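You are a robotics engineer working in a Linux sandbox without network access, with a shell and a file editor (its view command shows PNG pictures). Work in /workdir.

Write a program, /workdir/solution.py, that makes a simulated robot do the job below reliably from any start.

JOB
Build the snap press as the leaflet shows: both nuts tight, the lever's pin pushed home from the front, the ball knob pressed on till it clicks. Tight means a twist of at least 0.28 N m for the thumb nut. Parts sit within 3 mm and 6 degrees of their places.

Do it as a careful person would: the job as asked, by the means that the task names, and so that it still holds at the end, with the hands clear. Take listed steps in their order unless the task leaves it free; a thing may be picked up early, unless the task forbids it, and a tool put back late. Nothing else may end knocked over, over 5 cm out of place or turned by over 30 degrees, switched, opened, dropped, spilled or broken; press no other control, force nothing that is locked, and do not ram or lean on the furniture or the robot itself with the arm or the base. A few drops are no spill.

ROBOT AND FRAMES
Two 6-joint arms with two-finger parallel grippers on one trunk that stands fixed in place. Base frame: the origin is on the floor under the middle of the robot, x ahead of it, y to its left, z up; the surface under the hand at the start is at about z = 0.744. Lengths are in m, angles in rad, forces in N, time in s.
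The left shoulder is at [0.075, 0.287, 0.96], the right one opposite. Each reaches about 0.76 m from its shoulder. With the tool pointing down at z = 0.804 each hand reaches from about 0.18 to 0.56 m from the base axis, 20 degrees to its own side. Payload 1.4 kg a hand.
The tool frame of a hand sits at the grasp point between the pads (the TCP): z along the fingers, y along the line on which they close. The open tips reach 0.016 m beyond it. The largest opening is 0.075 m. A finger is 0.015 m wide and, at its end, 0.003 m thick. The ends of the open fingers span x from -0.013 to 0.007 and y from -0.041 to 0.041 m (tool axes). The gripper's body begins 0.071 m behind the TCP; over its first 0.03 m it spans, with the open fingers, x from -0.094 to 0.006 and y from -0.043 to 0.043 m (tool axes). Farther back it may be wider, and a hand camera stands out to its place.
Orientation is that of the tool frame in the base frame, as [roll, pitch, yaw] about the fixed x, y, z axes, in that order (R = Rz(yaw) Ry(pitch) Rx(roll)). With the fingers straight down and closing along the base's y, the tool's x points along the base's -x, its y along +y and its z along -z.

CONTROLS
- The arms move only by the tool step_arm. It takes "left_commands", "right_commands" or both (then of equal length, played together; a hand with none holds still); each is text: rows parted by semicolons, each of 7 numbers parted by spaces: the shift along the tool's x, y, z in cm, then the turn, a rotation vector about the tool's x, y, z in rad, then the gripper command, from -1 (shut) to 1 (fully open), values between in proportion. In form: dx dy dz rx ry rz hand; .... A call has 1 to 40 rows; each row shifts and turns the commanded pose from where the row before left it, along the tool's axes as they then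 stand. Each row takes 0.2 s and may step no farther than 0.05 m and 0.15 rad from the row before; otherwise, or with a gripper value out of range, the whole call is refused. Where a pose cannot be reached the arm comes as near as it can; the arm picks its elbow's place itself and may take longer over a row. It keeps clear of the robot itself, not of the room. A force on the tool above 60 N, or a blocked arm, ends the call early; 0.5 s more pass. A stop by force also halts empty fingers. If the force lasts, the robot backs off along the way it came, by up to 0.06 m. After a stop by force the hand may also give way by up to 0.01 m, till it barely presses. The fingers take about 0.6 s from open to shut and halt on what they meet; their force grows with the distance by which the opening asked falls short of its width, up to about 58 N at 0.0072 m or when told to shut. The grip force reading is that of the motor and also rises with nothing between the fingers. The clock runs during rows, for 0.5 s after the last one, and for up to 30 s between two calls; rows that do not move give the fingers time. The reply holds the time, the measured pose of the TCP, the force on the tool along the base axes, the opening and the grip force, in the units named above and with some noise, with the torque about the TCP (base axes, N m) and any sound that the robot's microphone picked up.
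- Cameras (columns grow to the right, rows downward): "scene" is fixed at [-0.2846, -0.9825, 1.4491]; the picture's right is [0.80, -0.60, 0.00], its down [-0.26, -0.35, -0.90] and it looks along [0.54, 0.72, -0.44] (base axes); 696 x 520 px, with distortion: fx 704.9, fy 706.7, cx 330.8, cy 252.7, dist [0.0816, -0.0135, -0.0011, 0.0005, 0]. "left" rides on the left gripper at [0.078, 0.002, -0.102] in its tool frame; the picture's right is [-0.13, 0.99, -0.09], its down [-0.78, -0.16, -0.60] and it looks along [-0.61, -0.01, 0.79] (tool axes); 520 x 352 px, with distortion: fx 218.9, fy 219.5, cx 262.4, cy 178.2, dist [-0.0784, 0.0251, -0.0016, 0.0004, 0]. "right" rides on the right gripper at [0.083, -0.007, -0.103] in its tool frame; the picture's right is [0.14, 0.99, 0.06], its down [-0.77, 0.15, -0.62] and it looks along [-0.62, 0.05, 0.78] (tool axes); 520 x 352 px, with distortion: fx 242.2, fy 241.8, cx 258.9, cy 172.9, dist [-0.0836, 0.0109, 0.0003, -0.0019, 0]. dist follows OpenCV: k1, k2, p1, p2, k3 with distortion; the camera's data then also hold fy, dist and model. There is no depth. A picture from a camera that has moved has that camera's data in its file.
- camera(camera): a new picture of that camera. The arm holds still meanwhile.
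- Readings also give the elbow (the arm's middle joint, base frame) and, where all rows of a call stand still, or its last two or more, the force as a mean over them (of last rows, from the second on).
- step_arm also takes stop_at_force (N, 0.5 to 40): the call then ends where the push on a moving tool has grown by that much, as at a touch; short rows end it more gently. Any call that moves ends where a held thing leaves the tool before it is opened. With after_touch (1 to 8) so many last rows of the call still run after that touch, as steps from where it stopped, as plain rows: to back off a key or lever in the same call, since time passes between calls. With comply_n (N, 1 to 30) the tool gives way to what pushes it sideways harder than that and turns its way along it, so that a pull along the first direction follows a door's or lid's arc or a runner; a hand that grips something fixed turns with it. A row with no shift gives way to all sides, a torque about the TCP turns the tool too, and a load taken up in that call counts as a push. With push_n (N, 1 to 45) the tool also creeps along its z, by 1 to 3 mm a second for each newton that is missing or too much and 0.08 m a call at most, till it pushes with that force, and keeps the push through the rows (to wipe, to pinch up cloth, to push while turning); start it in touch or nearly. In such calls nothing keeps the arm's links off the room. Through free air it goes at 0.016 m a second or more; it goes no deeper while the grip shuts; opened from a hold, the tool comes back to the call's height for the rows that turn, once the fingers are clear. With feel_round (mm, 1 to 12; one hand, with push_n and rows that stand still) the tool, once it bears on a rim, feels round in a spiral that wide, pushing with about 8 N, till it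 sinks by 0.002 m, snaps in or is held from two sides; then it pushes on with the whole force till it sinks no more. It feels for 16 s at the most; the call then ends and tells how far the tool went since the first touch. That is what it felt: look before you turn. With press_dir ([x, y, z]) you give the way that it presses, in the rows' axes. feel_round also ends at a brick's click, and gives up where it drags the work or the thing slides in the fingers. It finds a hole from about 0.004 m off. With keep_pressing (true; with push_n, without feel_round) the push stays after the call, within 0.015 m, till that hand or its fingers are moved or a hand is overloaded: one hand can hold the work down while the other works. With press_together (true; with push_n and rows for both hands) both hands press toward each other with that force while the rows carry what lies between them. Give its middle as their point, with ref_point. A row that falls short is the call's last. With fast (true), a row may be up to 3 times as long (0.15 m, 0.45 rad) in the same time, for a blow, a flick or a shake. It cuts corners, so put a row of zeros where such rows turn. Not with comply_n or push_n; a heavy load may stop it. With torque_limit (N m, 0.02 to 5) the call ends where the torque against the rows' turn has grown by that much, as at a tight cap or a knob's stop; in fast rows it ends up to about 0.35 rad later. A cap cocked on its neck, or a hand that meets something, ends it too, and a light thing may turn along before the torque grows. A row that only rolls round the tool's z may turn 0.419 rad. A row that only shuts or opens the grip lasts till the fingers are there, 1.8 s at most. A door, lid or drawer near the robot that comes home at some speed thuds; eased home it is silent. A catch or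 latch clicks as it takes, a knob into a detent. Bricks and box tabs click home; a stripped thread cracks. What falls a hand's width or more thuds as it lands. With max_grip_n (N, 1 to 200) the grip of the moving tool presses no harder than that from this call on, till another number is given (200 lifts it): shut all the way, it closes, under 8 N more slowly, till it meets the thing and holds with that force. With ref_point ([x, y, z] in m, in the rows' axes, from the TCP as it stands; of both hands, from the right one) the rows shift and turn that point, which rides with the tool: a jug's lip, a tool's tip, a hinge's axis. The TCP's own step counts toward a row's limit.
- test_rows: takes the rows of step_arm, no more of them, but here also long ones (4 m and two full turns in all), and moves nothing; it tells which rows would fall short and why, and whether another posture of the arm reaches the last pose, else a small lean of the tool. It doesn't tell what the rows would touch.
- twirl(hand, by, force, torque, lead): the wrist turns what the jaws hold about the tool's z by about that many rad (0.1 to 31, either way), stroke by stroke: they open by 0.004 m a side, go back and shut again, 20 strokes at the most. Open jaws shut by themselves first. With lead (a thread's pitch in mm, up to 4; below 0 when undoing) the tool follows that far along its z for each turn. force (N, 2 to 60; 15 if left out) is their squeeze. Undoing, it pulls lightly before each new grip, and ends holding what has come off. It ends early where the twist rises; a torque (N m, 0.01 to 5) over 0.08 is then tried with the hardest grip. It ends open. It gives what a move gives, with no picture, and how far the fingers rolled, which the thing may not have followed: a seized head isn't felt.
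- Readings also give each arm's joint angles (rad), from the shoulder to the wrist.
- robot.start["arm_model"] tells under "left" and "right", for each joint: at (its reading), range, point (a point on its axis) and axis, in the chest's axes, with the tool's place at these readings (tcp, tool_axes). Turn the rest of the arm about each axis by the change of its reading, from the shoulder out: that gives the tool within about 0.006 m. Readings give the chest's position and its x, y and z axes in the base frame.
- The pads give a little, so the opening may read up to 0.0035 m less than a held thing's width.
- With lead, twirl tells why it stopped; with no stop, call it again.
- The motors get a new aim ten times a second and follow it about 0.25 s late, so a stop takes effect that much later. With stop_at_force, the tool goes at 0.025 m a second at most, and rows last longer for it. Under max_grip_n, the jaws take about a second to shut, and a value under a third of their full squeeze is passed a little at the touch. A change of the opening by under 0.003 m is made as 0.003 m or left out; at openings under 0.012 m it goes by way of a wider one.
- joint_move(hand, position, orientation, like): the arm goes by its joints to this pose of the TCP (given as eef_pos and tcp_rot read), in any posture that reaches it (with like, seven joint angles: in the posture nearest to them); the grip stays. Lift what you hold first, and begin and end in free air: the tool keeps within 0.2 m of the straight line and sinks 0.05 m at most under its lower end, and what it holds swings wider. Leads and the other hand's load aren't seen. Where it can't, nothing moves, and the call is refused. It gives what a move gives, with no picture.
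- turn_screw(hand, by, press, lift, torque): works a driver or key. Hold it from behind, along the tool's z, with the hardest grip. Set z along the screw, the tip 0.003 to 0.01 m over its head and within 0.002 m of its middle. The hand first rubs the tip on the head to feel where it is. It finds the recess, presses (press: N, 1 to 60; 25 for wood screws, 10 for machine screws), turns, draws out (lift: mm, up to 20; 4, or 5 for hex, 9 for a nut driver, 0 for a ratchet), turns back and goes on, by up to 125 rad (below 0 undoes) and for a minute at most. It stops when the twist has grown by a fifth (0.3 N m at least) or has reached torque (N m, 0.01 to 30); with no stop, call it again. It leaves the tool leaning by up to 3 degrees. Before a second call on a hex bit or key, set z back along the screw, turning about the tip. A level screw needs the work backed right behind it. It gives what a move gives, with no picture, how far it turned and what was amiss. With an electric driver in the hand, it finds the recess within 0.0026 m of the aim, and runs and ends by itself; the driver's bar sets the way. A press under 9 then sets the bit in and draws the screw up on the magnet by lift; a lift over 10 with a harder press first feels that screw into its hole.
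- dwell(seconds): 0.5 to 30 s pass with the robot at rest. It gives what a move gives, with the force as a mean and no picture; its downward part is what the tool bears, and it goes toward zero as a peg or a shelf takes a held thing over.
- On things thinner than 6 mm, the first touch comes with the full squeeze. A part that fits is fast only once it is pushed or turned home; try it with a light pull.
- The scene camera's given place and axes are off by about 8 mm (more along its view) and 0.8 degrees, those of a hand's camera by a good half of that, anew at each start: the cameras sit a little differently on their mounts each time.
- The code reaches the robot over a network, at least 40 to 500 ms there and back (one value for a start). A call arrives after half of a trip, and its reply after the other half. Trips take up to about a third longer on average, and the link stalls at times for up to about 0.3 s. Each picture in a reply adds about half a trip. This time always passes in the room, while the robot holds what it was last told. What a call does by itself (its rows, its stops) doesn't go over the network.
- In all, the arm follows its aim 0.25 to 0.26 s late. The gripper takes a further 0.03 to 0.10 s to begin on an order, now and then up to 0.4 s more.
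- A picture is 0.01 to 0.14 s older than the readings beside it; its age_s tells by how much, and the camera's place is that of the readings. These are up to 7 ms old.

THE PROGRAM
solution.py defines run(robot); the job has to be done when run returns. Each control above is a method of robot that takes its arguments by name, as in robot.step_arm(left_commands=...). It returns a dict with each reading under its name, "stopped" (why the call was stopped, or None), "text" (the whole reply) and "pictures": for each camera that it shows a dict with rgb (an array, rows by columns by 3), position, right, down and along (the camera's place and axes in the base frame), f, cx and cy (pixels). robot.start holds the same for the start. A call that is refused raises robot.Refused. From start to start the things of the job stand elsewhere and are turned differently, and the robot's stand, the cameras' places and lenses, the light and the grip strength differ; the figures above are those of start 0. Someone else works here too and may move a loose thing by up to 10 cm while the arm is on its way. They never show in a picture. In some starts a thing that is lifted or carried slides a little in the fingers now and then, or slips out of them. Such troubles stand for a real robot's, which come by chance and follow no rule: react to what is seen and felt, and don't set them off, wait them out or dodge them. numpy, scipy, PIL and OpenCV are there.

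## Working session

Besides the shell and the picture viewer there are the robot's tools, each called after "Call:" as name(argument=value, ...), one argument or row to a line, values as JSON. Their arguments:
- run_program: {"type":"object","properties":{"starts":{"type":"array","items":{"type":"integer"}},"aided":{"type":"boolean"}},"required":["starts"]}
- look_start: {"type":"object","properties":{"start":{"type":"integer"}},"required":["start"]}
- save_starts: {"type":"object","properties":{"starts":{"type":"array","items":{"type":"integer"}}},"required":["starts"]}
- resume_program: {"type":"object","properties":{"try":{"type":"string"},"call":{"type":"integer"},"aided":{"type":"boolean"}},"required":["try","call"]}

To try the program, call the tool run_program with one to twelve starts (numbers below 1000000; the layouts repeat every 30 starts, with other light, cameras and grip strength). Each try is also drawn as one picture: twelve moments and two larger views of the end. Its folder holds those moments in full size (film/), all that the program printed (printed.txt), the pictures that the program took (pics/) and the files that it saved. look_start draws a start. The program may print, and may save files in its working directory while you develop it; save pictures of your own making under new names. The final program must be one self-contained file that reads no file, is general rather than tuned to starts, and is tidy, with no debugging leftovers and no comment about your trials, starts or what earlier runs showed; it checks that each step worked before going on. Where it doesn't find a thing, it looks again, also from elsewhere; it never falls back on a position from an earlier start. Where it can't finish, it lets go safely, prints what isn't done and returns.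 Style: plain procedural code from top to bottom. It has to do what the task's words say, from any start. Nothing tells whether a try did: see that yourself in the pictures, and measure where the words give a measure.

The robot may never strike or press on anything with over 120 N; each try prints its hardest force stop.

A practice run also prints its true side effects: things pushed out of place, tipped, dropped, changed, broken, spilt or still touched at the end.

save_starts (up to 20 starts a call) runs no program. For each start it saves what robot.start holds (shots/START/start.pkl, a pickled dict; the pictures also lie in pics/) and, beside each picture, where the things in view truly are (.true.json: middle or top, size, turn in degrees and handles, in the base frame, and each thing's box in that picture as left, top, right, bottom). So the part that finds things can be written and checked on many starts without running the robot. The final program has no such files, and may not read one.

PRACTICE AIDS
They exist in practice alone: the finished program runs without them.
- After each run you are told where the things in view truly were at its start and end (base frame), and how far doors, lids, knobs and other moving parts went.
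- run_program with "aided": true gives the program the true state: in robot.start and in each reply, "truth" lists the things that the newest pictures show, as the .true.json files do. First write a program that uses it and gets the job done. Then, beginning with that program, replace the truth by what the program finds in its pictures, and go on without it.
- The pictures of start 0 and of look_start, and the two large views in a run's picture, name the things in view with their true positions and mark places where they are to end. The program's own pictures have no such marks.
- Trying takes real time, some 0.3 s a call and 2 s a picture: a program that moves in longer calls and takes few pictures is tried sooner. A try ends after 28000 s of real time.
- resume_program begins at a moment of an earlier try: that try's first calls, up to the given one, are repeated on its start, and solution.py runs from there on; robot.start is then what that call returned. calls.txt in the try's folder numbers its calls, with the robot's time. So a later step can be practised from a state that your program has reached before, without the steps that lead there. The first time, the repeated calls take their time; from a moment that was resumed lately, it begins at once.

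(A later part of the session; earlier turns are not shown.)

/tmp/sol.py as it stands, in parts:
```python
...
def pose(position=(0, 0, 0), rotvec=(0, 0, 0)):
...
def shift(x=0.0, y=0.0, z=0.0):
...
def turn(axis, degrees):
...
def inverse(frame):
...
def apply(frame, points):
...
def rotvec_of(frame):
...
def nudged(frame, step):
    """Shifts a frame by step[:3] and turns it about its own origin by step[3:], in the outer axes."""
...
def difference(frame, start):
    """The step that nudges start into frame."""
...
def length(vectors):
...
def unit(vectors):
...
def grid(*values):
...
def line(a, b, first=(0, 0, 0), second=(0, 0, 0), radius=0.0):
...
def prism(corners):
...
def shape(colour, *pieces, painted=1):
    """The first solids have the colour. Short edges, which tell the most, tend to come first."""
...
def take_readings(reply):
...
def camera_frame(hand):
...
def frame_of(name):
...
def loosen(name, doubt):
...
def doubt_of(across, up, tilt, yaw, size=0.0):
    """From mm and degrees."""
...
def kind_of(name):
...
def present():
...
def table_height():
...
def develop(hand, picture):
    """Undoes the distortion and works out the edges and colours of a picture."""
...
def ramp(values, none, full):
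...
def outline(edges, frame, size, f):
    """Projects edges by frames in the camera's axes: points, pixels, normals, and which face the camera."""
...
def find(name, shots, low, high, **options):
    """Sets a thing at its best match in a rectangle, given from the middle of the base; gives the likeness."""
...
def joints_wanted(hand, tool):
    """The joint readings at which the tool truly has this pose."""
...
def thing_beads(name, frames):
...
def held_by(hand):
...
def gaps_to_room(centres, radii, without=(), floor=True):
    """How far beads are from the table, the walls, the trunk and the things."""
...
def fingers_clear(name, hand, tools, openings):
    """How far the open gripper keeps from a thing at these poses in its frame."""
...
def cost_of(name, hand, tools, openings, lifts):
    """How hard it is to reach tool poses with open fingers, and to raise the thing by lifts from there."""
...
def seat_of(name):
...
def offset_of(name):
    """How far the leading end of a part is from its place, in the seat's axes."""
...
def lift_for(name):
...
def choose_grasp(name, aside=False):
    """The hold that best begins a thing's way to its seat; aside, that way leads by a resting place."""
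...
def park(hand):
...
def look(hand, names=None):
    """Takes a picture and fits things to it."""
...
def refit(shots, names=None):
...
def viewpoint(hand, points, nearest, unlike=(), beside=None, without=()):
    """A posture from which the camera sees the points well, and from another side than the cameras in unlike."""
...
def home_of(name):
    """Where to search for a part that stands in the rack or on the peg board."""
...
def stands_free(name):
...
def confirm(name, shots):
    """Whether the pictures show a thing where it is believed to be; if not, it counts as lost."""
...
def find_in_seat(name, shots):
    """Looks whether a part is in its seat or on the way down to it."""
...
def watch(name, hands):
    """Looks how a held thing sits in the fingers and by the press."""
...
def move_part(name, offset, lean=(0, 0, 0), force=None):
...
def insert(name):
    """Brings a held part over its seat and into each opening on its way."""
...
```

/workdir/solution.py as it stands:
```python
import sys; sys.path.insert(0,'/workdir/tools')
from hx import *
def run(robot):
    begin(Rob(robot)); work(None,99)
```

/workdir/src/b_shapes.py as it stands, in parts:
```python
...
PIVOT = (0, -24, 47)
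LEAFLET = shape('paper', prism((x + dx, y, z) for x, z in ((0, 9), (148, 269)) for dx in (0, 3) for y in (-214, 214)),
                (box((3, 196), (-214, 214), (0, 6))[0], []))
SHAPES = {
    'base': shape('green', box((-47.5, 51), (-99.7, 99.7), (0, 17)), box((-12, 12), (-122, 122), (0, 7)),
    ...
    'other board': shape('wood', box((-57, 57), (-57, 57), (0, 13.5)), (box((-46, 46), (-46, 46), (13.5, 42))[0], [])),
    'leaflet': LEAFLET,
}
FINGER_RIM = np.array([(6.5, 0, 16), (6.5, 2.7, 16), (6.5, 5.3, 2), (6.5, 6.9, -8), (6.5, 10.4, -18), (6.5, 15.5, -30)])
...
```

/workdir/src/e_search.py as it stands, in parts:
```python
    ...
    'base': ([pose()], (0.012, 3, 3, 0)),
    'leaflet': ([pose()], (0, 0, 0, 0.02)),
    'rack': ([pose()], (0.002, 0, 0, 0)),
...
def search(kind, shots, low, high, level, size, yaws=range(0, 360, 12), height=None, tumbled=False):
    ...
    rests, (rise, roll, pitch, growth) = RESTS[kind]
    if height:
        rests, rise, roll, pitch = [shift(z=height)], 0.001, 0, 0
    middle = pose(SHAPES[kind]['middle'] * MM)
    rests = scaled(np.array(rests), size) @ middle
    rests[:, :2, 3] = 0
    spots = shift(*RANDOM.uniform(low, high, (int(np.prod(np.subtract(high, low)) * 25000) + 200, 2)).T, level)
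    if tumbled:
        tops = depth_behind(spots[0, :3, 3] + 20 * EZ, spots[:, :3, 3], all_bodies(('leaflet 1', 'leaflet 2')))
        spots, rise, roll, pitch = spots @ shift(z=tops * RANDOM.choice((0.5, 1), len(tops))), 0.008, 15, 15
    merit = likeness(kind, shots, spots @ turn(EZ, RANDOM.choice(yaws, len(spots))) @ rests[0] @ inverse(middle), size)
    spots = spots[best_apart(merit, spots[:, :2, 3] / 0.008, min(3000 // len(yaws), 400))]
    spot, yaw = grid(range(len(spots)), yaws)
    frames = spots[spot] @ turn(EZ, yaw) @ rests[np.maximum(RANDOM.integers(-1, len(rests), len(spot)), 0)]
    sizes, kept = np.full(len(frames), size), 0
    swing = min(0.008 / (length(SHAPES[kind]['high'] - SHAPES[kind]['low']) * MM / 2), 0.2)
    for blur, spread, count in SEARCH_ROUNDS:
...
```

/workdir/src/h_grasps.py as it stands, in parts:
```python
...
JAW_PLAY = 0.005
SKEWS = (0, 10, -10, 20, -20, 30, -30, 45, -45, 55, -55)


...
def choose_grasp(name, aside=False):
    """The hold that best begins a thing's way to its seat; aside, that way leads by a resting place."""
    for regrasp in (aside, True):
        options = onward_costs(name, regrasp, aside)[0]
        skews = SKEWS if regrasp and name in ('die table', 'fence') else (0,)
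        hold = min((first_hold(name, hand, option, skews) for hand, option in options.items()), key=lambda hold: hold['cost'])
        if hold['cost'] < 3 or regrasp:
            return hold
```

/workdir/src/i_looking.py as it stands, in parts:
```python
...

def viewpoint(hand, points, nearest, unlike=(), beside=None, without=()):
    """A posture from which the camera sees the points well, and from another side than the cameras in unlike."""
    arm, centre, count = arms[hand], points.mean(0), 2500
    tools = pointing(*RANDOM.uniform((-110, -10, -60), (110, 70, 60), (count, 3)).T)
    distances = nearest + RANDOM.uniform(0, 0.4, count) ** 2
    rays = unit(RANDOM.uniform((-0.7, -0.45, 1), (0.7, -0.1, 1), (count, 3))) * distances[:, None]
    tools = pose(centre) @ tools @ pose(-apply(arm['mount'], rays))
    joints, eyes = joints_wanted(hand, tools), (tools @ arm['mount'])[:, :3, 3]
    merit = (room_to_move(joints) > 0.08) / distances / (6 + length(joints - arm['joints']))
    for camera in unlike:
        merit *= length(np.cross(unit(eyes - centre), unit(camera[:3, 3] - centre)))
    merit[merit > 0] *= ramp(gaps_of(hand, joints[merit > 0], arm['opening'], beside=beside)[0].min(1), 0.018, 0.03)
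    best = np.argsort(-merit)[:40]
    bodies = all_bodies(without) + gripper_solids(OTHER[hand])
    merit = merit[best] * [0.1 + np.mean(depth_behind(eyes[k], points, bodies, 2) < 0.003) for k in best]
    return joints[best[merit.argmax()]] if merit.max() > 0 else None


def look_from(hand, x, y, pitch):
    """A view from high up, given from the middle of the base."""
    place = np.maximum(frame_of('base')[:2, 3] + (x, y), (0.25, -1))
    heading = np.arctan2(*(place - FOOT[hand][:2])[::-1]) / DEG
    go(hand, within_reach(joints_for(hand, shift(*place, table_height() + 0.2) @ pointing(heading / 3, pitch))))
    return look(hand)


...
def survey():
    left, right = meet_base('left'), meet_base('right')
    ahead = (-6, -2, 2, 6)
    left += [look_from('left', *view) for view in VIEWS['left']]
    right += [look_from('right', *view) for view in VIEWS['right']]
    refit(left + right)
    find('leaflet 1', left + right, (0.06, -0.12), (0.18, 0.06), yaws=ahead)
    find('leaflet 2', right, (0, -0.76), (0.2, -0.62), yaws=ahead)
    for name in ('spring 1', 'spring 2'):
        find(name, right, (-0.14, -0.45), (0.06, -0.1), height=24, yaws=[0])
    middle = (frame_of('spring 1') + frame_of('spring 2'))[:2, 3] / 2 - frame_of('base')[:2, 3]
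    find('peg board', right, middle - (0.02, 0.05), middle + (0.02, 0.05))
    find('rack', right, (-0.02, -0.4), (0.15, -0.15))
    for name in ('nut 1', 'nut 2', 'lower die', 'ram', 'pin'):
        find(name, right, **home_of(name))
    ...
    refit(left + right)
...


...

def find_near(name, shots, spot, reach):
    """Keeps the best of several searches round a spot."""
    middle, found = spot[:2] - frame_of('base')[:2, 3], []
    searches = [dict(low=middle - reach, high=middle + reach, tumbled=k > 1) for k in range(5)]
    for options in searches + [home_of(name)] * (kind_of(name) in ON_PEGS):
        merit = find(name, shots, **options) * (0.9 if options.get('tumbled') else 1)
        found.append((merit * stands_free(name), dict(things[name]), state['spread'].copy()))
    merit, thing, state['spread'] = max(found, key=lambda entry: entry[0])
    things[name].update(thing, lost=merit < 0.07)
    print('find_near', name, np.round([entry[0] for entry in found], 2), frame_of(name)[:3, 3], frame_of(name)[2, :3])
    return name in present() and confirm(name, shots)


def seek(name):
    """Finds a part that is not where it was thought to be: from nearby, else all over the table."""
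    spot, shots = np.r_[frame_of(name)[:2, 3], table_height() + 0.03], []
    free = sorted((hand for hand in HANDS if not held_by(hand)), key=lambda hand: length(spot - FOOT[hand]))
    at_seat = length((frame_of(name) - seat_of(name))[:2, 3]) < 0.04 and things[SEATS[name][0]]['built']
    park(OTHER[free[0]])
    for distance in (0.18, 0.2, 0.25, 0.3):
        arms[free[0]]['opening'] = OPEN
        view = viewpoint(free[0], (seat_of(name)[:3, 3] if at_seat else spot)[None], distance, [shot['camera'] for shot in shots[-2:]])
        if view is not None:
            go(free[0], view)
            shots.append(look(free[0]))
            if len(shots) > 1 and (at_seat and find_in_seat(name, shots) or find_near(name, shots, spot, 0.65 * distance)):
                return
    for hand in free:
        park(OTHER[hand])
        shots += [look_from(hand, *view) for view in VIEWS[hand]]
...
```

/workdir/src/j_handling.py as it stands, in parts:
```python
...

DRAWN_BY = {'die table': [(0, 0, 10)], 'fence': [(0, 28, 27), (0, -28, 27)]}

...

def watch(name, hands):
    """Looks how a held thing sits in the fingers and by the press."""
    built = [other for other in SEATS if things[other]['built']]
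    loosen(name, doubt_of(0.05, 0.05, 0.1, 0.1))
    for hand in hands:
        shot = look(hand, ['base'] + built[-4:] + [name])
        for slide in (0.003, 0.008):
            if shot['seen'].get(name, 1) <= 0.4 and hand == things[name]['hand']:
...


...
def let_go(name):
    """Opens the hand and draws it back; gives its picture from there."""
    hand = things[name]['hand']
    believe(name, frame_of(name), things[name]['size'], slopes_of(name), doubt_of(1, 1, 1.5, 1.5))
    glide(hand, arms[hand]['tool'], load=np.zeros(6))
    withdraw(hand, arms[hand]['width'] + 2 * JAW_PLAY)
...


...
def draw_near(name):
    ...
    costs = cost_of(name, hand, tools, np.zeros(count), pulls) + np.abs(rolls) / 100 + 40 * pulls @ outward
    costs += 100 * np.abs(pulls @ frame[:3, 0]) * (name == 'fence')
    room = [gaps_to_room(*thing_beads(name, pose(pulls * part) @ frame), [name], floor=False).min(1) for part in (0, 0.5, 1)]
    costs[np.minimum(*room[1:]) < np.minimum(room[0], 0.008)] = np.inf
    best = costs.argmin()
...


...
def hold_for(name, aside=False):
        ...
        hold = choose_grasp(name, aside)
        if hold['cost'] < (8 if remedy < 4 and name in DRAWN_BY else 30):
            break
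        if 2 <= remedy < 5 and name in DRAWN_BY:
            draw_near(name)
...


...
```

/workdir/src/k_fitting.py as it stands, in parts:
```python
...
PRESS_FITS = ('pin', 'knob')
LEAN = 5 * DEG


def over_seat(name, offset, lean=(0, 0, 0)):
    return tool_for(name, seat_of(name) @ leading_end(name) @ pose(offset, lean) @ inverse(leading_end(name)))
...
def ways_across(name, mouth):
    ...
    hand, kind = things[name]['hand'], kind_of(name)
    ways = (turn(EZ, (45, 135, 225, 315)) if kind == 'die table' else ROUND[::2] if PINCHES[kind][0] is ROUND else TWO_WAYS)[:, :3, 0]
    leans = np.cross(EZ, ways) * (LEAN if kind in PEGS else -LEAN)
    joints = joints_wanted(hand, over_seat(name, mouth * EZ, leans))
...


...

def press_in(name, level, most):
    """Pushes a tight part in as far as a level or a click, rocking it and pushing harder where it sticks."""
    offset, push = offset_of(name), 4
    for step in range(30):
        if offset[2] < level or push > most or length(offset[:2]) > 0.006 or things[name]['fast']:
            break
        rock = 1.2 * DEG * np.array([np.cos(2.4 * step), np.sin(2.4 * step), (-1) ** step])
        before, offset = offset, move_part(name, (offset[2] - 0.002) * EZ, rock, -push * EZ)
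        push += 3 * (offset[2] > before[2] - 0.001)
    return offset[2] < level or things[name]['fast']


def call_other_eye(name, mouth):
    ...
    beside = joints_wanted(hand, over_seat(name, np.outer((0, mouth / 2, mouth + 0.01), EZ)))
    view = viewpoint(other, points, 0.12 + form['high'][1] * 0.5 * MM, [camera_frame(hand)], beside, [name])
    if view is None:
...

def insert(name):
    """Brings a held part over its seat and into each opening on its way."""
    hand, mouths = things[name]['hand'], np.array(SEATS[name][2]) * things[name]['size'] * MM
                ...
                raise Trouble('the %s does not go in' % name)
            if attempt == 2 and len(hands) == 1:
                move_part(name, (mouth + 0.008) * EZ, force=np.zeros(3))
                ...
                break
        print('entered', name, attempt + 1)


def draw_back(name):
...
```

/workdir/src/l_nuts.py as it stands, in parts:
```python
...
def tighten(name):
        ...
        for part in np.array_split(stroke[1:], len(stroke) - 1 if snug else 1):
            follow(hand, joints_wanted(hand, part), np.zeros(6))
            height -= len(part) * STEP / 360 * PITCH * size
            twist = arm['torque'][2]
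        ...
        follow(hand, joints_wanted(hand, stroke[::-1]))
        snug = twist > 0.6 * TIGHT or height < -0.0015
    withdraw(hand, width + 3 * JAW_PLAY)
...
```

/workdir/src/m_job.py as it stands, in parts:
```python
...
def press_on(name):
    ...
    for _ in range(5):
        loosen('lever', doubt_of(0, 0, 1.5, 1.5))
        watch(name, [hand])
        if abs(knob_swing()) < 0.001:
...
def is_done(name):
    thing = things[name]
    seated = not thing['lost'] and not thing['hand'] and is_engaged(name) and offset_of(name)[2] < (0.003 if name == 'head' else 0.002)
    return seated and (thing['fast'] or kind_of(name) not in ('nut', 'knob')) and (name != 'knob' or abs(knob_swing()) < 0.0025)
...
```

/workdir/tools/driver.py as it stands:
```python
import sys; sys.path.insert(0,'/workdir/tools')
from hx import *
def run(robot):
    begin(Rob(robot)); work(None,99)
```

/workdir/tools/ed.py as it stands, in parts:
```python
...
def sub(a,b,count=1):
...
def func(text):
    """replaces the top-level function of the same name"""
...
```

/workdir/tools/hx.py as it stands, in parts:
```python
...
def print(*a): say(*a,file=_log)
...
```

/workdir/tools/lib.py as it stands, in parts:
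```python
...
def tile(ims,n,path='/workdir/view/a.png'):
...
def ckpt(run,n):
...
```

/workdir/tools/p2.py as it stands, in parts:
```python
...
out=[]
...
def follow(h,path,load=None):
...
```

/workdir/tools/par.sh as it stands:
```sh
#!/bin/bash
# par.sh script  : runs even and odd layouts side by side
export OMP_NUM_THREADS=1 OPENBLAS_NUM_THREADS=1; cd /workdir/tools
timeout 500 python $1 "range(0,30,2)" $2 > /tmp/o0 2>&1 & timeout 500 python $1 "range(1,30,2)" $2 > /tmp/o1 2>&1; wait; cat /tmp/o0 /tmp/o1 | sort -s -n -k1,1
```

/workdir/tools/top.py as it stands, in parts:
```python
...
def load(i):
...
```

View /workdir/view/a.png

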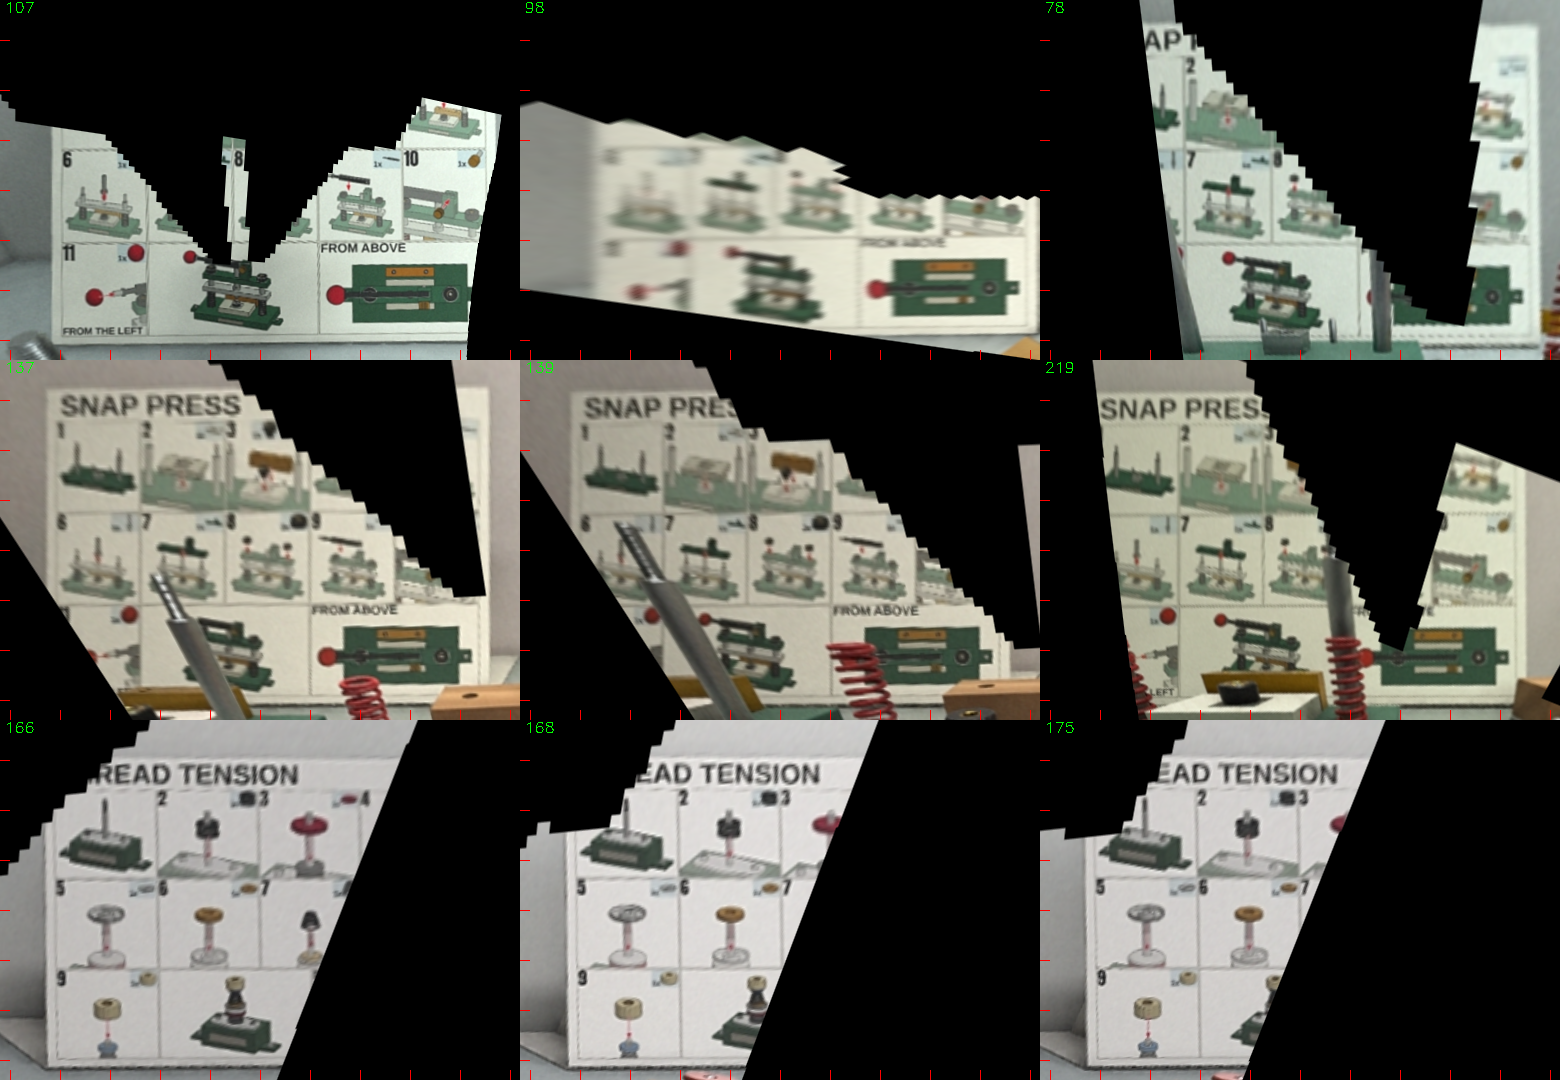

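```bash
cd /workdir/tools; cat >> lib.py <<'E'
def replay(run,c,ns):
    """loads checkpoint c and gives the saved shots ns with cameras by that belief"""
    D=[pickle.load(open(f,'rb')) for f in sorted(glob.glob('/workdir/runs/%s/s0*.pkl'%run)+glob.glob('/workdir/runs/%s/s1*.pkl'%run)) if int(f[-8:-4]) in ns]
    ckpt(run,c); out=[]; now=state['readings']
    for d in D: take_readings(d['readings']); out.append(develop(d['hand'],d['picture']))
    take_readings(now); refit(out,['base']); return out
def dots(s,names,k=.6):
    im=cv2.resize(np.uint8(np.clip(s['rgb'][:,:,::-1],0,255)),None,fx=k,fy=k,interpolation=cv2.INTER_AREA)
    for nm in names:
        _,px,_,ok=outline(things[nm]['shape']['edges'],inverse(s['camera'])@frame_of(nm),things[nm]['size'],s['f'])
        for u in px[ok]: cv2.circle(im,tuple(np.clip(u*k,-9,999).astype(int).tolist()),0,(0,0,255),-1)
    return np.ascontiguousarray(im[::-1,::-1])
E
python - <<'E'
from ed import *
sub("""LEAFLET = shape('paper', prism((x + dx, y, z) for x, z in ((0, 9), (148, 269)) for dx in (0, 3) for y in (-214, 214)),
                (box((3, 196), (-214, 214), (0, 6))[0], []))
""","""EASEL = shift(z=3) @ turn(EY, -60.4)
PRINTED = [((x, -204, 0), (x, 204, 0)) for x in (11, 99, 188, 276)] + [((11, y, 0), (276, y, 0)) for y in (-204, 204)]
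""")
sub("""    'leaflet': LEAFLET,
""","""    'leaflet': shape('paper', prism(apply(EASEL, np.transpose(grid((0, 308), (-214, 214), (-3, 0))))),
                     (box((6, 200), (-214, 214), (0, 6))[0], [line(*ends) for ends in apply(EASEL, np.array(PRINTED))])),
""")
sub("'leaflet': ([pose()], (0, 0, 0, 0.02)),","'leaflet': ([pose()], (0, 0, 0, 0.03)),")
E
cat > /tmp/a.py <<'E'
from lib import *
ims=[]
for st in (31,33,34,38,41,44):
    S=replay('037_start%d'%st,20,range(21)); left=[s for s in S if s['hand']=='left']; right=[s for s in S if s['hand']=='right']
    for n in things: things[n]['lost']=n!='base'
    B=frame_of('base')
    for rep in range(3):
        o=[]
        for n,sh,lo,hi in (('leaflet 1',S,(0.06,-0.12),(0.18,0.06)),('leaflet 2',right,(0,-0.76),(0.2,-0.62))):
            m=find(n,sh,lo,hi,yaws=(-6,-2,2,6)); F=inverse(B)@frame_of(n); o.append('%.2f %s %.3f %.1f'%(m,(F[:2,3]*1000).round(),things[n]['size'],rotvec_of(F)[2]/DEG))
        print(st,round(things['base']['size'],3),*o,sep=' | ')
    ims+=[dots(s,['leaflet 1','leaflet 2']) for s in (left[1],right[3])]
tile(ims,4)
E
python - < /tmp/a.py
```

```text
31 | 0.995 | 0.41 [107.   1.] 1.059 -0.1 | 0.26 [  82. -676.] 1.069 -7.6
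31 | 0.995 | 0.41 [108.   0.] 1.056 0.0 | 0.23 [  79. -670.] 1.063 -10.9
31 | 0.995 | 0.41 [107.   1.] 1.060 -0.2 | 0.24 [  81. -672.] 1.064 -10.2
33 | 0.98 | 0.35 [108.   1.] 1.047 0.1 | 0.25 [ 102. -680.] 1.009 -2.6
33 | 0.98 | 0.35 [108.   1.] 1.047 0.1 | 0.25 [ 101. -655.] 0.892 -2.5
33 | 0.98 | 0.35 [109.   1.] 1.047 0.2 | 0.23 [  80. -680.] 1.035 -10.1
34 | 0.948 | 0.35 [107.   1.] 1.041 0.2 | 0.27 [ 109. -689.] 1.058 0.4
34 | 0.948 | 0.35 [107.   1.] 1.040 0.2 | 0.27 [ 101. -686.] 1.055 -1.8
34 | 0.948 | 0.36 [107.   1.] 1.042 0.1 | 0.28 [ 102. -686.] 1.059 -0.3
38 | 0.981 | 0.33 [ 98. -21.] 1.016 2.4 | 0.26 [ 106. -690.] 1.017 2.6
38 | 0.981 | 0.36 [109. -23.] 0.999 1.6 | 0.25 [ 101. -682.] 0.977 -1.0
38 | 0.981 | 0.36 [109. -23.] 1.001 1.9 | 0.26 [ 100. -689.] 1.015 0.6
41 | 0.974 | 0.30 [ 94. -39.] 1.043 3.0 | 0.26 [ 111. -694.] 1.060 -0.2
41 | 0.974 | 0.30 [ 93. -39.] 1.042 2.8 | 0.28 [ 113. -695.] 1.066 0.7
41 | 0.974 | 0.30 [ 95. -39.] 1.037 2.3 | 0.26 [ 106. -692.] 1.063 0.0
44 | 0.966 | 0.39 [110. -62.] 0.980 0.1 | 0.28 [ 113. -685.] 0.974 -2.9
44 | 0.966 | 0.39 [110. -63.] 0.977 0.2 | 0.27 [ 124. -689.] 0.975 0.8
44 | 0.966 | 0.38 [106. -62.] 0.980 -1.2 | 0.28 [ 113. -685.] 0.972 -3.0
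```

View /workdir/view/a.png

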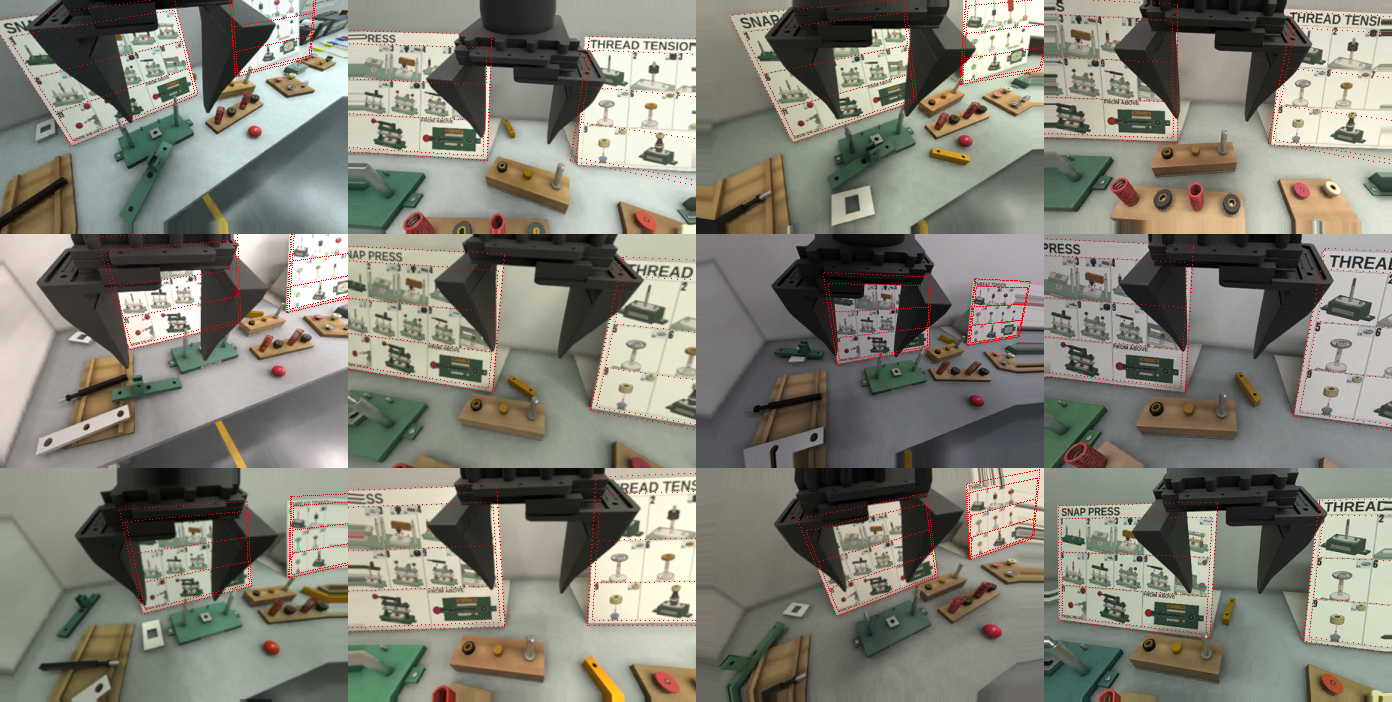

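```bash
cd /workdir/tools; cat d1.py | head -50; sed -i "s/('leaflet 2',right,/('leaflet 2',S,/" /tmp/a.py; python - < /tmp/a.py | cut -d'|' -f1,4 | paste - - -
```

```text
from lib import *
TN={'die table':'die table','fence':'edge fence','guide bar':'guide bar','head':'press head','lever':'press lever','knob':'ball knob','rack':'pin rack','peg board':'peg board','parts board':'parts board','leaflet':'leaflet','spring':'return spring','nut':'thumb nut','lower die':'lower die','pin':'pivot pin','ram':'ram'}
PEG=('spring 1','spring 2','nut 1','nut 2')
def err(n,T):
    sh=things[n]['shape']; c=apply(frame_of(n),((sh['low']+sh['high'])/2*MM*things[n]['size'])[None])[0]
    if kind_of(n)=='leaflet': c=placed(n,shift(98,0,135))[:3,3]
    d=[c-t['centre'] for t in T if t['name']==TN.get(kind_of(n))]
    return min(d,key=length)*1000 if d else np.zeros(3)*np.nan
def refit(shots,names=None):
    for s in shots:
        take_readings(s['readings'])
        for n in names or present():
            if kind_of(n) not in('leaflet','parts board','other board'): fit_thing(s,n)
def detect(i):
    S=survey_shots(i); fake_begin(S); shots=[]
    for p in S[:12]:
        take_readings(p['state']); s=develop(p['name'],p); fit_fingers(s); s['camera']=camera_frame(p['name']); shots.append(s)
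    M={}
    for k,h in enumerate(HANDS): M[h]=find_base(h,[shots[8+k],shots[10+k]])
    order=[shots[j] for j in(10,11,8,9,6,7,0,1,2,3,4,5)]
    refit(order); L=shots[0::2]; R=shots[1::2]
    for n,sh,lo,hi,o in(('leaflet 1',shots[2:6]+shots[8:],(0.06,-0.12),(0.18,0.06),dict(yaws=(-6,-2,2,6))),('leaflet 2',R,(0.0,-0.76),(0.2,-0.62),dict(yaws=(-6,-2,2,6))),
        *[(n,R,(-0.14,-0.45),(0.06,-0.1),dict(height=24,yaws=[0])) for n in PEG[:2]],('peg board',R,None,None,{}),*[(n,R,None,None,dict(height=24,yaws=[0])) for n in PEG[2:]],('rack',R,(-0.02,-0.4),(0.15,-0.15),{}),*[(n,R,None,None,dict(height=36,yaws=[0])) for n in('lower die','ram','pin')],('parts board',L,(-0.15,0.12),(0.1,0.42),{}),('other board',R,(-0.18,-0.65),(0.08,-0.38),{}),(None,)*5,
        ('head',L,(-0.2,-0.1),(0.35,0.55),{}),('guide bar',L,(-0.2,0),(0.35,0.55),{}),('lever',L,(-0.2,0),(0.35,0.55),{}),('die table',L,(-0.2,-0.1),(0.35,0.55),{}),('fence',R,(-0.2,-0.6),(0.35,0),{}),('knob',R,(-0.2,-0.45),(0.35,0),{})):
        if n is None: refit(order); continue
        if lo is None:
            c,w=(np.mean([frame_of(k)[:2,3] for k in PEG[:2]],0),np.array([0.02,0.05])) if n=='peg board' else (frame_of(b:='peg board' if n in PEG else 'rack')[:2,3],np.abs(frame_of(b)[:2,1])*(SHAPES[b]['high'][1]-22)*MM+0.005)
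            c=c-frame_of('base')[:2,3]; lo,hi=c-w,c+w
        M[n]=find(n,sh,lo,hi,least=0,**o)
    refit(order)
    return S,shots,M
if __name__=='__main__':
    for i in eval(sys.argv[1]):
        t0=time.time(); S,shots,M=detect(i); T=truth_of(S)
        print(i,'%.0fs'%(time.time()-t0),'s%.3f'%(things['base']['size']-max([t for t in T if t['name']=='guide bar'][0]['size'])/.176),' '.join('%s%.2f'%(h[0],M[h][1]*M[h][0]) for h in HANDS),' '.join('%s%.0f%s'%(n[:2],M[n]*100,'!%.0f'%e if e>(16 if n[:3] not in('lea','peg','par') else 18) and n!='leaflet 2' else '') for n in present() if n in M for e in [length(err(n,T)-err('rack',T))]),flush=True)
        tile([draw(shots[j],1.15) for j in(0,10,3)],3,'/workdir/view/d%d.png'%i)
        pickle.dump((arms,things,state['spread']),open('/workdir/survey/w%d.pkl'%i,'wb'))
31 | 0.25 [  88. -673.] 1.026 0.2	31 | 0.24 [  92. -662.] 0.956 -3.9	31 | 0.29 [  93. -679.] 1.042 0.3
33 | 0.29 [ 101. -680.] 1.015 -1.2	33 | 0.26 [  96. -669.] 0.964 -3.0	33 | 0.24 [  86. -679.] 1.027 -8.2
34 | 0.34 [ 103. -685.] 1.053 -1.7	34 | 0.34 [ 103. -686.] 1.057 -1.4	34 | 0.34 [ 103. -686.] 1.053 -1.8
38 | 0.37 [ 105. -683.] 0.981 0.1	38 | 0.37 [ 105. -683.] 0.983 0.3	38 | 0.37 [ 105. -683.] 0.982 0.1
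41 | 0.27 [  93. -683.] 1.050 -6.2	41 | 0.28 [  95. -685.] 1.048 -6.5	41 | 0.28 [ 113. -693.] 1.046 -0.1
44 | 0.37 [ 116. -686.] 0.977 -1.8	44 | 0.39 [ 113. -685.] 0.974 -2.9	44 | 0.36 [ 122. -684.] 0.957 0.4
```

```bash
cd /workdir; sed -n '/CHECKPOINT 101/,$p' runs/037*44/log.txt | sed -E 's/ +/ /g; s/\[ /[/g; s/ \]/]/g; s/(\.[0-9]{3})[0-9]{1,}/\1/g; s/\. / /g; s/\.\]/]/g' | cut -c1-100 | sed -n '1,16p'; sed -n '/look 190/,/CHECKPOINT/p' runs/037*31/log.txt | sed -E 's/ +/ /g; s/\[ /[/g; s/ \]/]/g; s/(\.[0-9]{3})[0-9]{1,}/\1/g; s/\. / /g; s/\.\]/]/g' | grep -E 'confirm|draw|pick'; python tools/mm.py 037_start44 0.45 3 108 111 120 037_start31 196 199 215
```

```text
CHECKPOINT 101 2 fence t=148
 look 104 r fe80
 look 106 r ba74 sp77 sp66 pe80 ra79 nu65 lo72 ra60 pi80 gu59 le59! di71 fe78
find_near fence [0.44 0.44 0.35 0.33 0.4] [0.58 -0.229 0.739] [-0.025 -0.013 1]
confirm fence [0.79 0.78] [149.1 -310.4 -15.9 -0.7 -0.2 79.7]
draw fence -1.4 [35 41 19] [-63 14 0]
 look 108 r ra75 fe76
 look 110 r ra80 fe78
 look 113 r fe77
 look 120 r ra76 ra67 pi70 he66
 look 122 r sp73 pe80 ra75 nu65 nu73 ra70 pi67
find_near fence [0.33 0.34 0.32 0.32 0.29] [0.513 -0.215 0.739] [-0.052 0.018 0.998]
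confirm fence [0.79 0.84] [83.4 -297.8 -16.4 1.7 0.4 -105.3]
draw fence 3.7 [6 25 40] [-7 -33 0]
 look 124 r ra80 ra66 pi62 fe68
 look 126 r ra73 nu60! ra65 pi57 fe66!
confirm fence [0.62 0.69] [202.5 -263.6 -18.2 1.4 1 -64.5]
confirm fence [0.69 0.64] [201.4 -265.2 -17.4 -0 -0.1 -64.5]
draw fence -0.4 [23 58 -39] [-26 -17 0]
confirm fence [0.7 0.62] [172.8 -277.4 -16.4 0.4 -0.1 -64.1]
draw fence -1.2 [23 42 -55] [-54 -37 0]
confirm fence [0.69 0.73] [118.9 -313.9 -16.4 -0 -0.3 -77.6]
pick fence right 3.8 skew 0
confirm fence [0.73] [-159.5 60.9 -16.9 -0.3 -0.1 -59.9]
pick fence left 0.9 skew 0
confirm fence [0.81] [-0.3 -0 -0.2 -0.4 -0.1 0.1]
```

View /workdir/view/a.png

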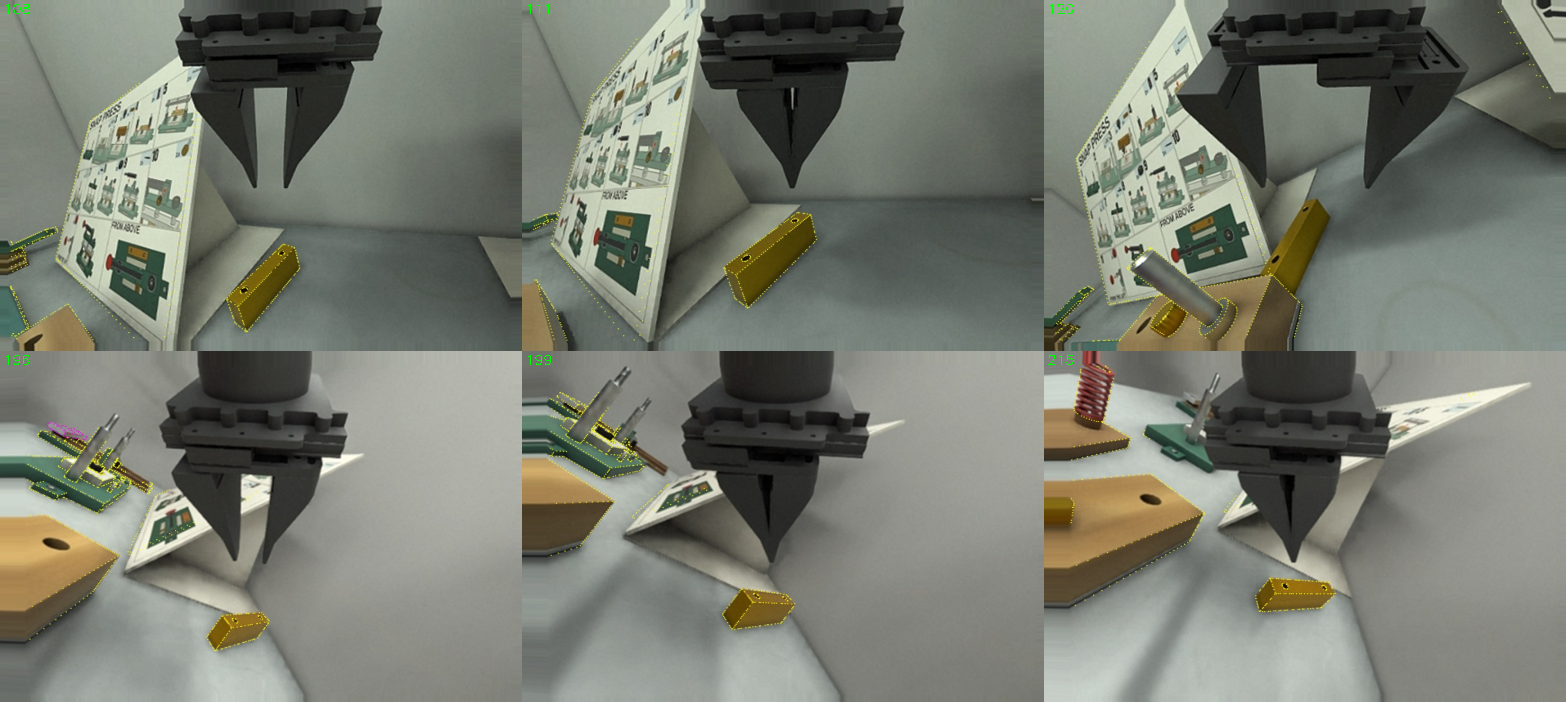

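```bash
cd /workdir/tools; python - <<'E'
from ed import *
# grasps that lean
sub("""SKEWS = (0, 10, -10, 20, -20, 30, -30, 45, -45, 55, -55)
""","""SWIVELS = (0, 10, -10, 20, -20, 30, -30, 45, -45, 55, -55)
SKEWS = {'die table': (SWIVELS, (0,)), 'fence': (SWIVELS, (0, 14, -14, 26, -26))}
""")
func('''
def first_hold(name, hand, option, swivels=(0,), leans=(0,)):
    """A hand's best hold on a thing where it lies. Fingers that come askew turn the thing into line as they shut."""
    frame, symmetries = frame_of(name), PINCHES[kind_of(name)][0]
    which, turned, swivel, lean = grid(range(len(option['grasps'])), range(len(symmetries)), swivels, leans)
    grasps, widths, skew = symmetries[turned] @ option['grasps'][which], option['widths'][which], np.hypot(swivel, lean) * DEG
    tools = frame @ grasps @ shift(z=PAD)
    turns = (np.outer(swivel, EZ) + lean[:, None] * np.cross(tools[:, :3, 1], EZ)) * DEG
    tools = nudged(tools, np.c_[0 * turns, turns]) @ shift(z=-PAD)
    openings = np.minimum((widths + 2 * JAW_PLAY + 0.02 * np.sin(skew)) / np.cos(skew), OPEN)
    deeper = shift(z=widths / 2 * np.tan(np.abs(lean) * DEG))
    tools, grasps = tools @ deeper, grasps @ deeper
    costs = cost_of(name, hand, tools, openings, lift_for(name)) + option['onward'][which] + 6 * skew
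    for best in np.argsort(costs):
        entry = inverse(frame) @ tools[best]
        swung = gaps_to_room(*thing_beads(name, np.array([frame, tools[best] @ inverse(grasps[best])])), [name], floor=False).min(1)
        if not skew[best] or np.isinf(costs[best]) or fingers_clear(name, hand, entry, openings[best]) > 0.0015 and swung[1] > min(swung[0], 0.002):
            return dict(cost=costs[best], hand=hand, grasp=grasps[best], width=widths[best], entry=entry, opening=openings[best])
''')
sub("""        skews = SKEWS if regrasp and name in ('die table', 'fence') else (0,)
        hold = min((first_hold(name, hand, option, skews) for""","""        skews = SKEWS.get(name, ()) if regrasp else ()
        hold = min((first_hold(name, hand, option, *skews) for""")
sub("""    costs += 100 * np.abs(pulls @ frame[:3, 0]) * (name == 'fence')
""","""    costs[np.abs(pulls @ frame[:3, 0]) > (0.25 if name == 'fence' else 1) * spans] = np.inf
""")
sub("np.minimum(room[0], 0.008)] = np.inf","np.minimum(room[0], 0.012)] = np.inf")
sub("if hold['cost'] < (8 if remedy < 4 and name in DRAWN_BY else 30):\n            break\n        if 2 <= remedy < 5 and name in DRAWN_BY:",
    "far = name in DRAWN_BY and min(length(frame_of(name)[:2, 3] - at[:2]) for at in FOOT.values()) > 0.54\n        if hold['cost'] < (30 if remedy > 3 or remedy and not far else 8):\n            break\n        if 2 <= remedy < 5 and far:")
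# steep views, verified finds
sub("def viewpoint(hand, points, nearest, unlike=(), beside=None, without=()):","def viewpoint(hand, points, nearest, unlike=(), without=(), beside=None, steepness=-1):")
sub("""    for camera in unlike:
        merit *=""","""    merit *= ramp(unit(eyes - centre)[:, 2], steepness - 0.45, steepness)
    for camera in unlike:
        merit *=""")
sub("[camera_frame(hand)], beside, [name])","[camera_frame(hand)], [name], beside)")
func('''
def seek(name):
    """Finds a part that is not where it was thought to be: from nearby, else all over the table."""
    spot, shots = np.r_[frame_of(name)[:2, 3], table_height() + 0.03], []
    at_seat = length((frame_of(name) - seat_of(name))[:2, 3]) < 0.04 and things[SEATS[name][0]]['built']
    for distance in (0.18, 0.22, 0.3, 0.34):
        look_at(name, (seat_of(name)[:3, 3] if at_seat else spot)[None], distance, shots, 0.6 if at_seat else 0.85)
        if len(shots) > 1 and (at_seat and find_in_seat(name, shots) or find_near(name, shots, spot, 0.65 * distance)):
            return
    for hand in free_hands(spot):
        park(OTHER[hand])
        shots += [look_from(hand, *view) for view in VIEWS[hand]]
        if find_near(name, shots, frame_of('base')[:3, 3] + (0.05, 0.8 * FOOT[hand][1], 0), np.array([0.25, 0.33])):
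            return
    things[name]['frame'] = pose(spot)
''')
func('''
def find_near(name, shots, spot, reach):
    """Keeps the best of several searches round a spot, if a picture from a new side bears it out."""
    middle, found = spot[:2] - frame_of('base')[:2, 3], []
    searches = [dict(low=middle - reach, high=middle + reach, tumbled=k > 1) for k in range(5)]
    for options in searches + [home_of(name)] * (kind_of(name) in ON_PEGS):
        merit = find(name, shots[-7:], **options) * (0.9 if options.get('tumbled') else 1)
        found.append((merit * stands_free(name), dict(things[name]), state['spread'].copy()))
    merit, thing, state['spread'] = max(found, key=lambda entry: entry[0])
    things[name].update(thing, lost=merit < 0.07)
    print('find_near', name, np.round([entry[0] for entry in found], 2), frame_of(name)[:3, 3], frame_of(name)[2, :3])
    if name in present() and confirm(name, shots) and look_at(name, thing_beads(name, frame_of(name))[0], 0.16, shots, 0.8):
        confirm(name, shots[-1:])
    return name in present()
''')
sub('''def look_from(hand, x, y, pitch):''','''def free_hands(spot):
    return sorted((hand for hand in HANDS if not held_by(hand)), key=lambda hand: length(spot - FOOT[hand]))


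def look_at(name, points, distance, shots, steepness):
    """Adds a picture of where a part may be, from another side than the last ones."""
    for hand in free_hands(points[0]):
        park(OTHER[hand])
        arms[hand]['opening'] = OPEN
        view = viewpoint(hand, points, distance, [shot['camera'] for shot in shots[-2:]], [name], steepness=steepness)
        if view is not None:
            go(hand, view)
            shots.append(look(hand, [other for other in present() if other != name]))
            return True
    return False


def look_from(hand, x, y, pitch):''')
# knob
sub("""    loosen(name, doubt_of(0.05, 0.05, 0.1, 0.1))
""","""    loosen(name, doubt_of(0.05, 0.05, 0.1, 0.1))
    if name == 'knob':
        loosen('lever', LEVER_PLAY)
""")
sub("""DRAWN_BY =""","""LEVER_PLAY = doubt_of(0, 0, 1.5, 1.5)
DRAWN_BY =""")
sub("""        loosen('lever', doubt_of(0, 0, 1.5, 1.5))
        watch(name, [hand])""","""        watch(name, hands)""")
sub("    loosen('lever', doubt_of(0, 0, 1.5, 1.5))\n","    loosen('lever', LEVER_PLAY)\n")
sub("""    hand = things[name]['hand']
    insert(name)
    press_in(name, -0.012, 44)""","""    hand, hands = things[name]['hand'], insert(name)
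    press_in(name, -0.012, 44)""")
sub('''    """Brings a held part over its seat and into each opening on its way."""''','''    """Brings a held part over its seat and into each opening on its way; gives the hands that see it."""''')
sub("if attempt == 2 and len(hands) == 1:","if attempt == (0 if name == 'knob' else 2) and len(hands) == 1:")
sub("""        print('entered', name, attempt + 1)
""","""        print('entered', name, attempt + 1)
    return hands
""")
sub("""    ways = (turn(EZ, (45, 135, 225, 315)) if kind == 'die table' else ROUND[::2] if PINCHES[kind][0] is ROUND else TWO_WAYS)[:, :3, 0]
""","""    ways = WAYS_ACROSS.get(kind, ROUND[::2] if PINCHES[kind][0] is ROUND else TWO_WAYS)[:, :3, 0]
""")
sub("""LEAN = 5 * DEG
""","""LEAN = 5 * DEG
# The die table goes corner first, the knob downward: the lever would give way to any other side.
WAYS_ACROSS = {'die table': turn(EZ, (45, 135, 225, 315)), 'knob': turn(EZ, (75, 90, 105))}
""")
func('''
def press_in(name, level, most):
    """Pushes a tight part in as far as a level or a click, rocking it and pushing harder where it sticks."""
    offset, push = offset_of(name), 4
    for step in range(30):
        if offset[2] < level or push > most or length(offset[:2]) > (0.014 if name == 'knob' else 0.006) or things[name]['fast']:
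            break
        rock = 1.2 * DEG * np.array([np.cos(2.4 * step), np.sin(2.4 * step), (-1) ** step]) * (offset[2] > 0.003)
        before, offset = offset, move_part(name, (offset[2] - 0.002) * EZ, rock, -push * np.r_[offset[:2] / 0.1, 1])
        push += 3 * (offset[2] > before[2] - 0.001)
    return offset[2] < level or things[name]['fast']
''')
# nuts
sub("""            follow(hand, joints_wanted(hand, part), np.zeros(6))
""","""            kept_hold = follow(hand, joints_wanted(hand, part), np.zeros(6))
""")
sub("snug = twist > 0.6 * TIGHT or height < -0.0015","snug = twist > 0.6 * TIGHT or height < -0.0015 or not kept_hold")
sub("(0.003 if name == 'head' else 0.002)","(0.003 if kind_of(name) in ('head', 'nut') else 0.002)")
E
sed -i 's/for t in things.values(): t\[.fast.\]=False/&; t["size"]=t["size"]/' p2.py; python - <<'E'
from lib import *
import lib
for st,c in ((44,101),(31,179),(34,143),(38,20)):
    S=replay('037_start%d'%st,20,range(21)); find('leaflet 1',S,(0.06,-0.12),(0.18,0.06),yaws=(-6,-2,2,6)); L=inverse(frame_of('base'))@frame_of('leaflet 1'); sz=things['leaflet 1']['size']
    ckpt('037_start%d'%st,c); things['leaflet 1'].update(frame=frame_of('base')@L,size=sz)
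    t0=time.time(); H=choose_grasp('fence'); print(st,round(time.time()-t0),H['cost'],H['hand'],(difference(H['entry'],H['grasp'])[3:]/DEG).round(),length(frame_of('fence')[:2,3]-FOOT['right'][:2]))
E
python - <<'E'
from ed import *
sub("find('leaflet 2', right,","find('leaflet 2', left + right,")
E
```

```text
44 1 3.12672601699959 right [-0. 14. 10.] 0.5274054052126805
31 1 18.139515202867845 right [ -0. -14.  10.] 0.7327533017616266
34 0 2.1053484021985325 right [ 0. -0.  0.] 0.557861431004123
38 0 1.056874455802924 right [-0.  0.  0.] 0.5455166001495302
```

```bash
cd /workdir; cp tools/driver.py solution.py
cd tools; ./par.sh p2.py 2>&1 | cut -c1-150
```

```text
0 23s diL6 as>4 heL6 as>5 heL3 as>3 heL0
1 20s heL3 as>2 diL5 as>5 dr>-1 feR8 as>3 heL0
2 15s diL5 as>4 loR4 feR5 as>5 feL3 heL1
3 12s heL3 as>2 heL0 leL3 as>3
4 18s dr>-2 diL6 as>5 diR3 heL3 as>3 heR1
5 10s diL6 as>4 feR3 heL1
6 13s heL3 as>2 diL5 as>4 heL0
7 16s heL3 as>3 diL6 as>5 diL3 feR3 as>3 heL1
8 13s heL3 as>3 diL7 as>5 diR3 heR0
9 12s diL5 as>4 feR4 as>3 heL1
10 15s diL8 as>6 diR3 feR5 heL3 as>3 heR1
11 8s diL3 heL1 piR3
12 26s heL6 as>5 dr>-3 diL7 as>6 diL4 feR3 heL3 as>3 heL1
13 14s heL3 as>2 diL5 as>4 feR6 as>3 heL0
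14 11s diL4 feR3 as>3 heL0
15 16s heL3 as>2 diL6 as>6 diL3 feR3 as>3 heL0
16 10s diL5 as>5 diL3 heL1
17 12s dr>-2 dr>-1 diL5 heL1
18 17s diL7 as>5 feR3 as>3 heL3 as>2 heR0
19 11s heL3 as>2 diL3 feR3 heR0
20 12s diL5 as>4 feR3 heL1 knL3 as>3
21 155s diL3 heLinf [no grasp reaches the head] FAIL the head cannot be fitted
22 17s heL3 as>3 diL8 as>6 diL3 feR3 as>3 heL0
23 13s heL3 as>3 dr>-2 diL6 as>5 diL3 heR1
24 14s heL3 as>3 diL6 as>4 feR4 as>3 heL1
25 81s dr>-0 dr>-1 diL6 as>4 feR3 as>3 heL1 leLinf [no grasp reaches the lever] FAIL the pin cannot be fitted
26 11s diL6 as>5 diL3 feR4 as>4 heL1
27 10s heL3 as>2 heL0
28 13s heL3 as>3 diL5 as>5 heR1 leL4 as>4
29 73s heL3 as>2 diL6 as>5 diL3 feR3 heL0 leLinf [no grasp reaches the lever] FAIL the pin cannot be fitted
```

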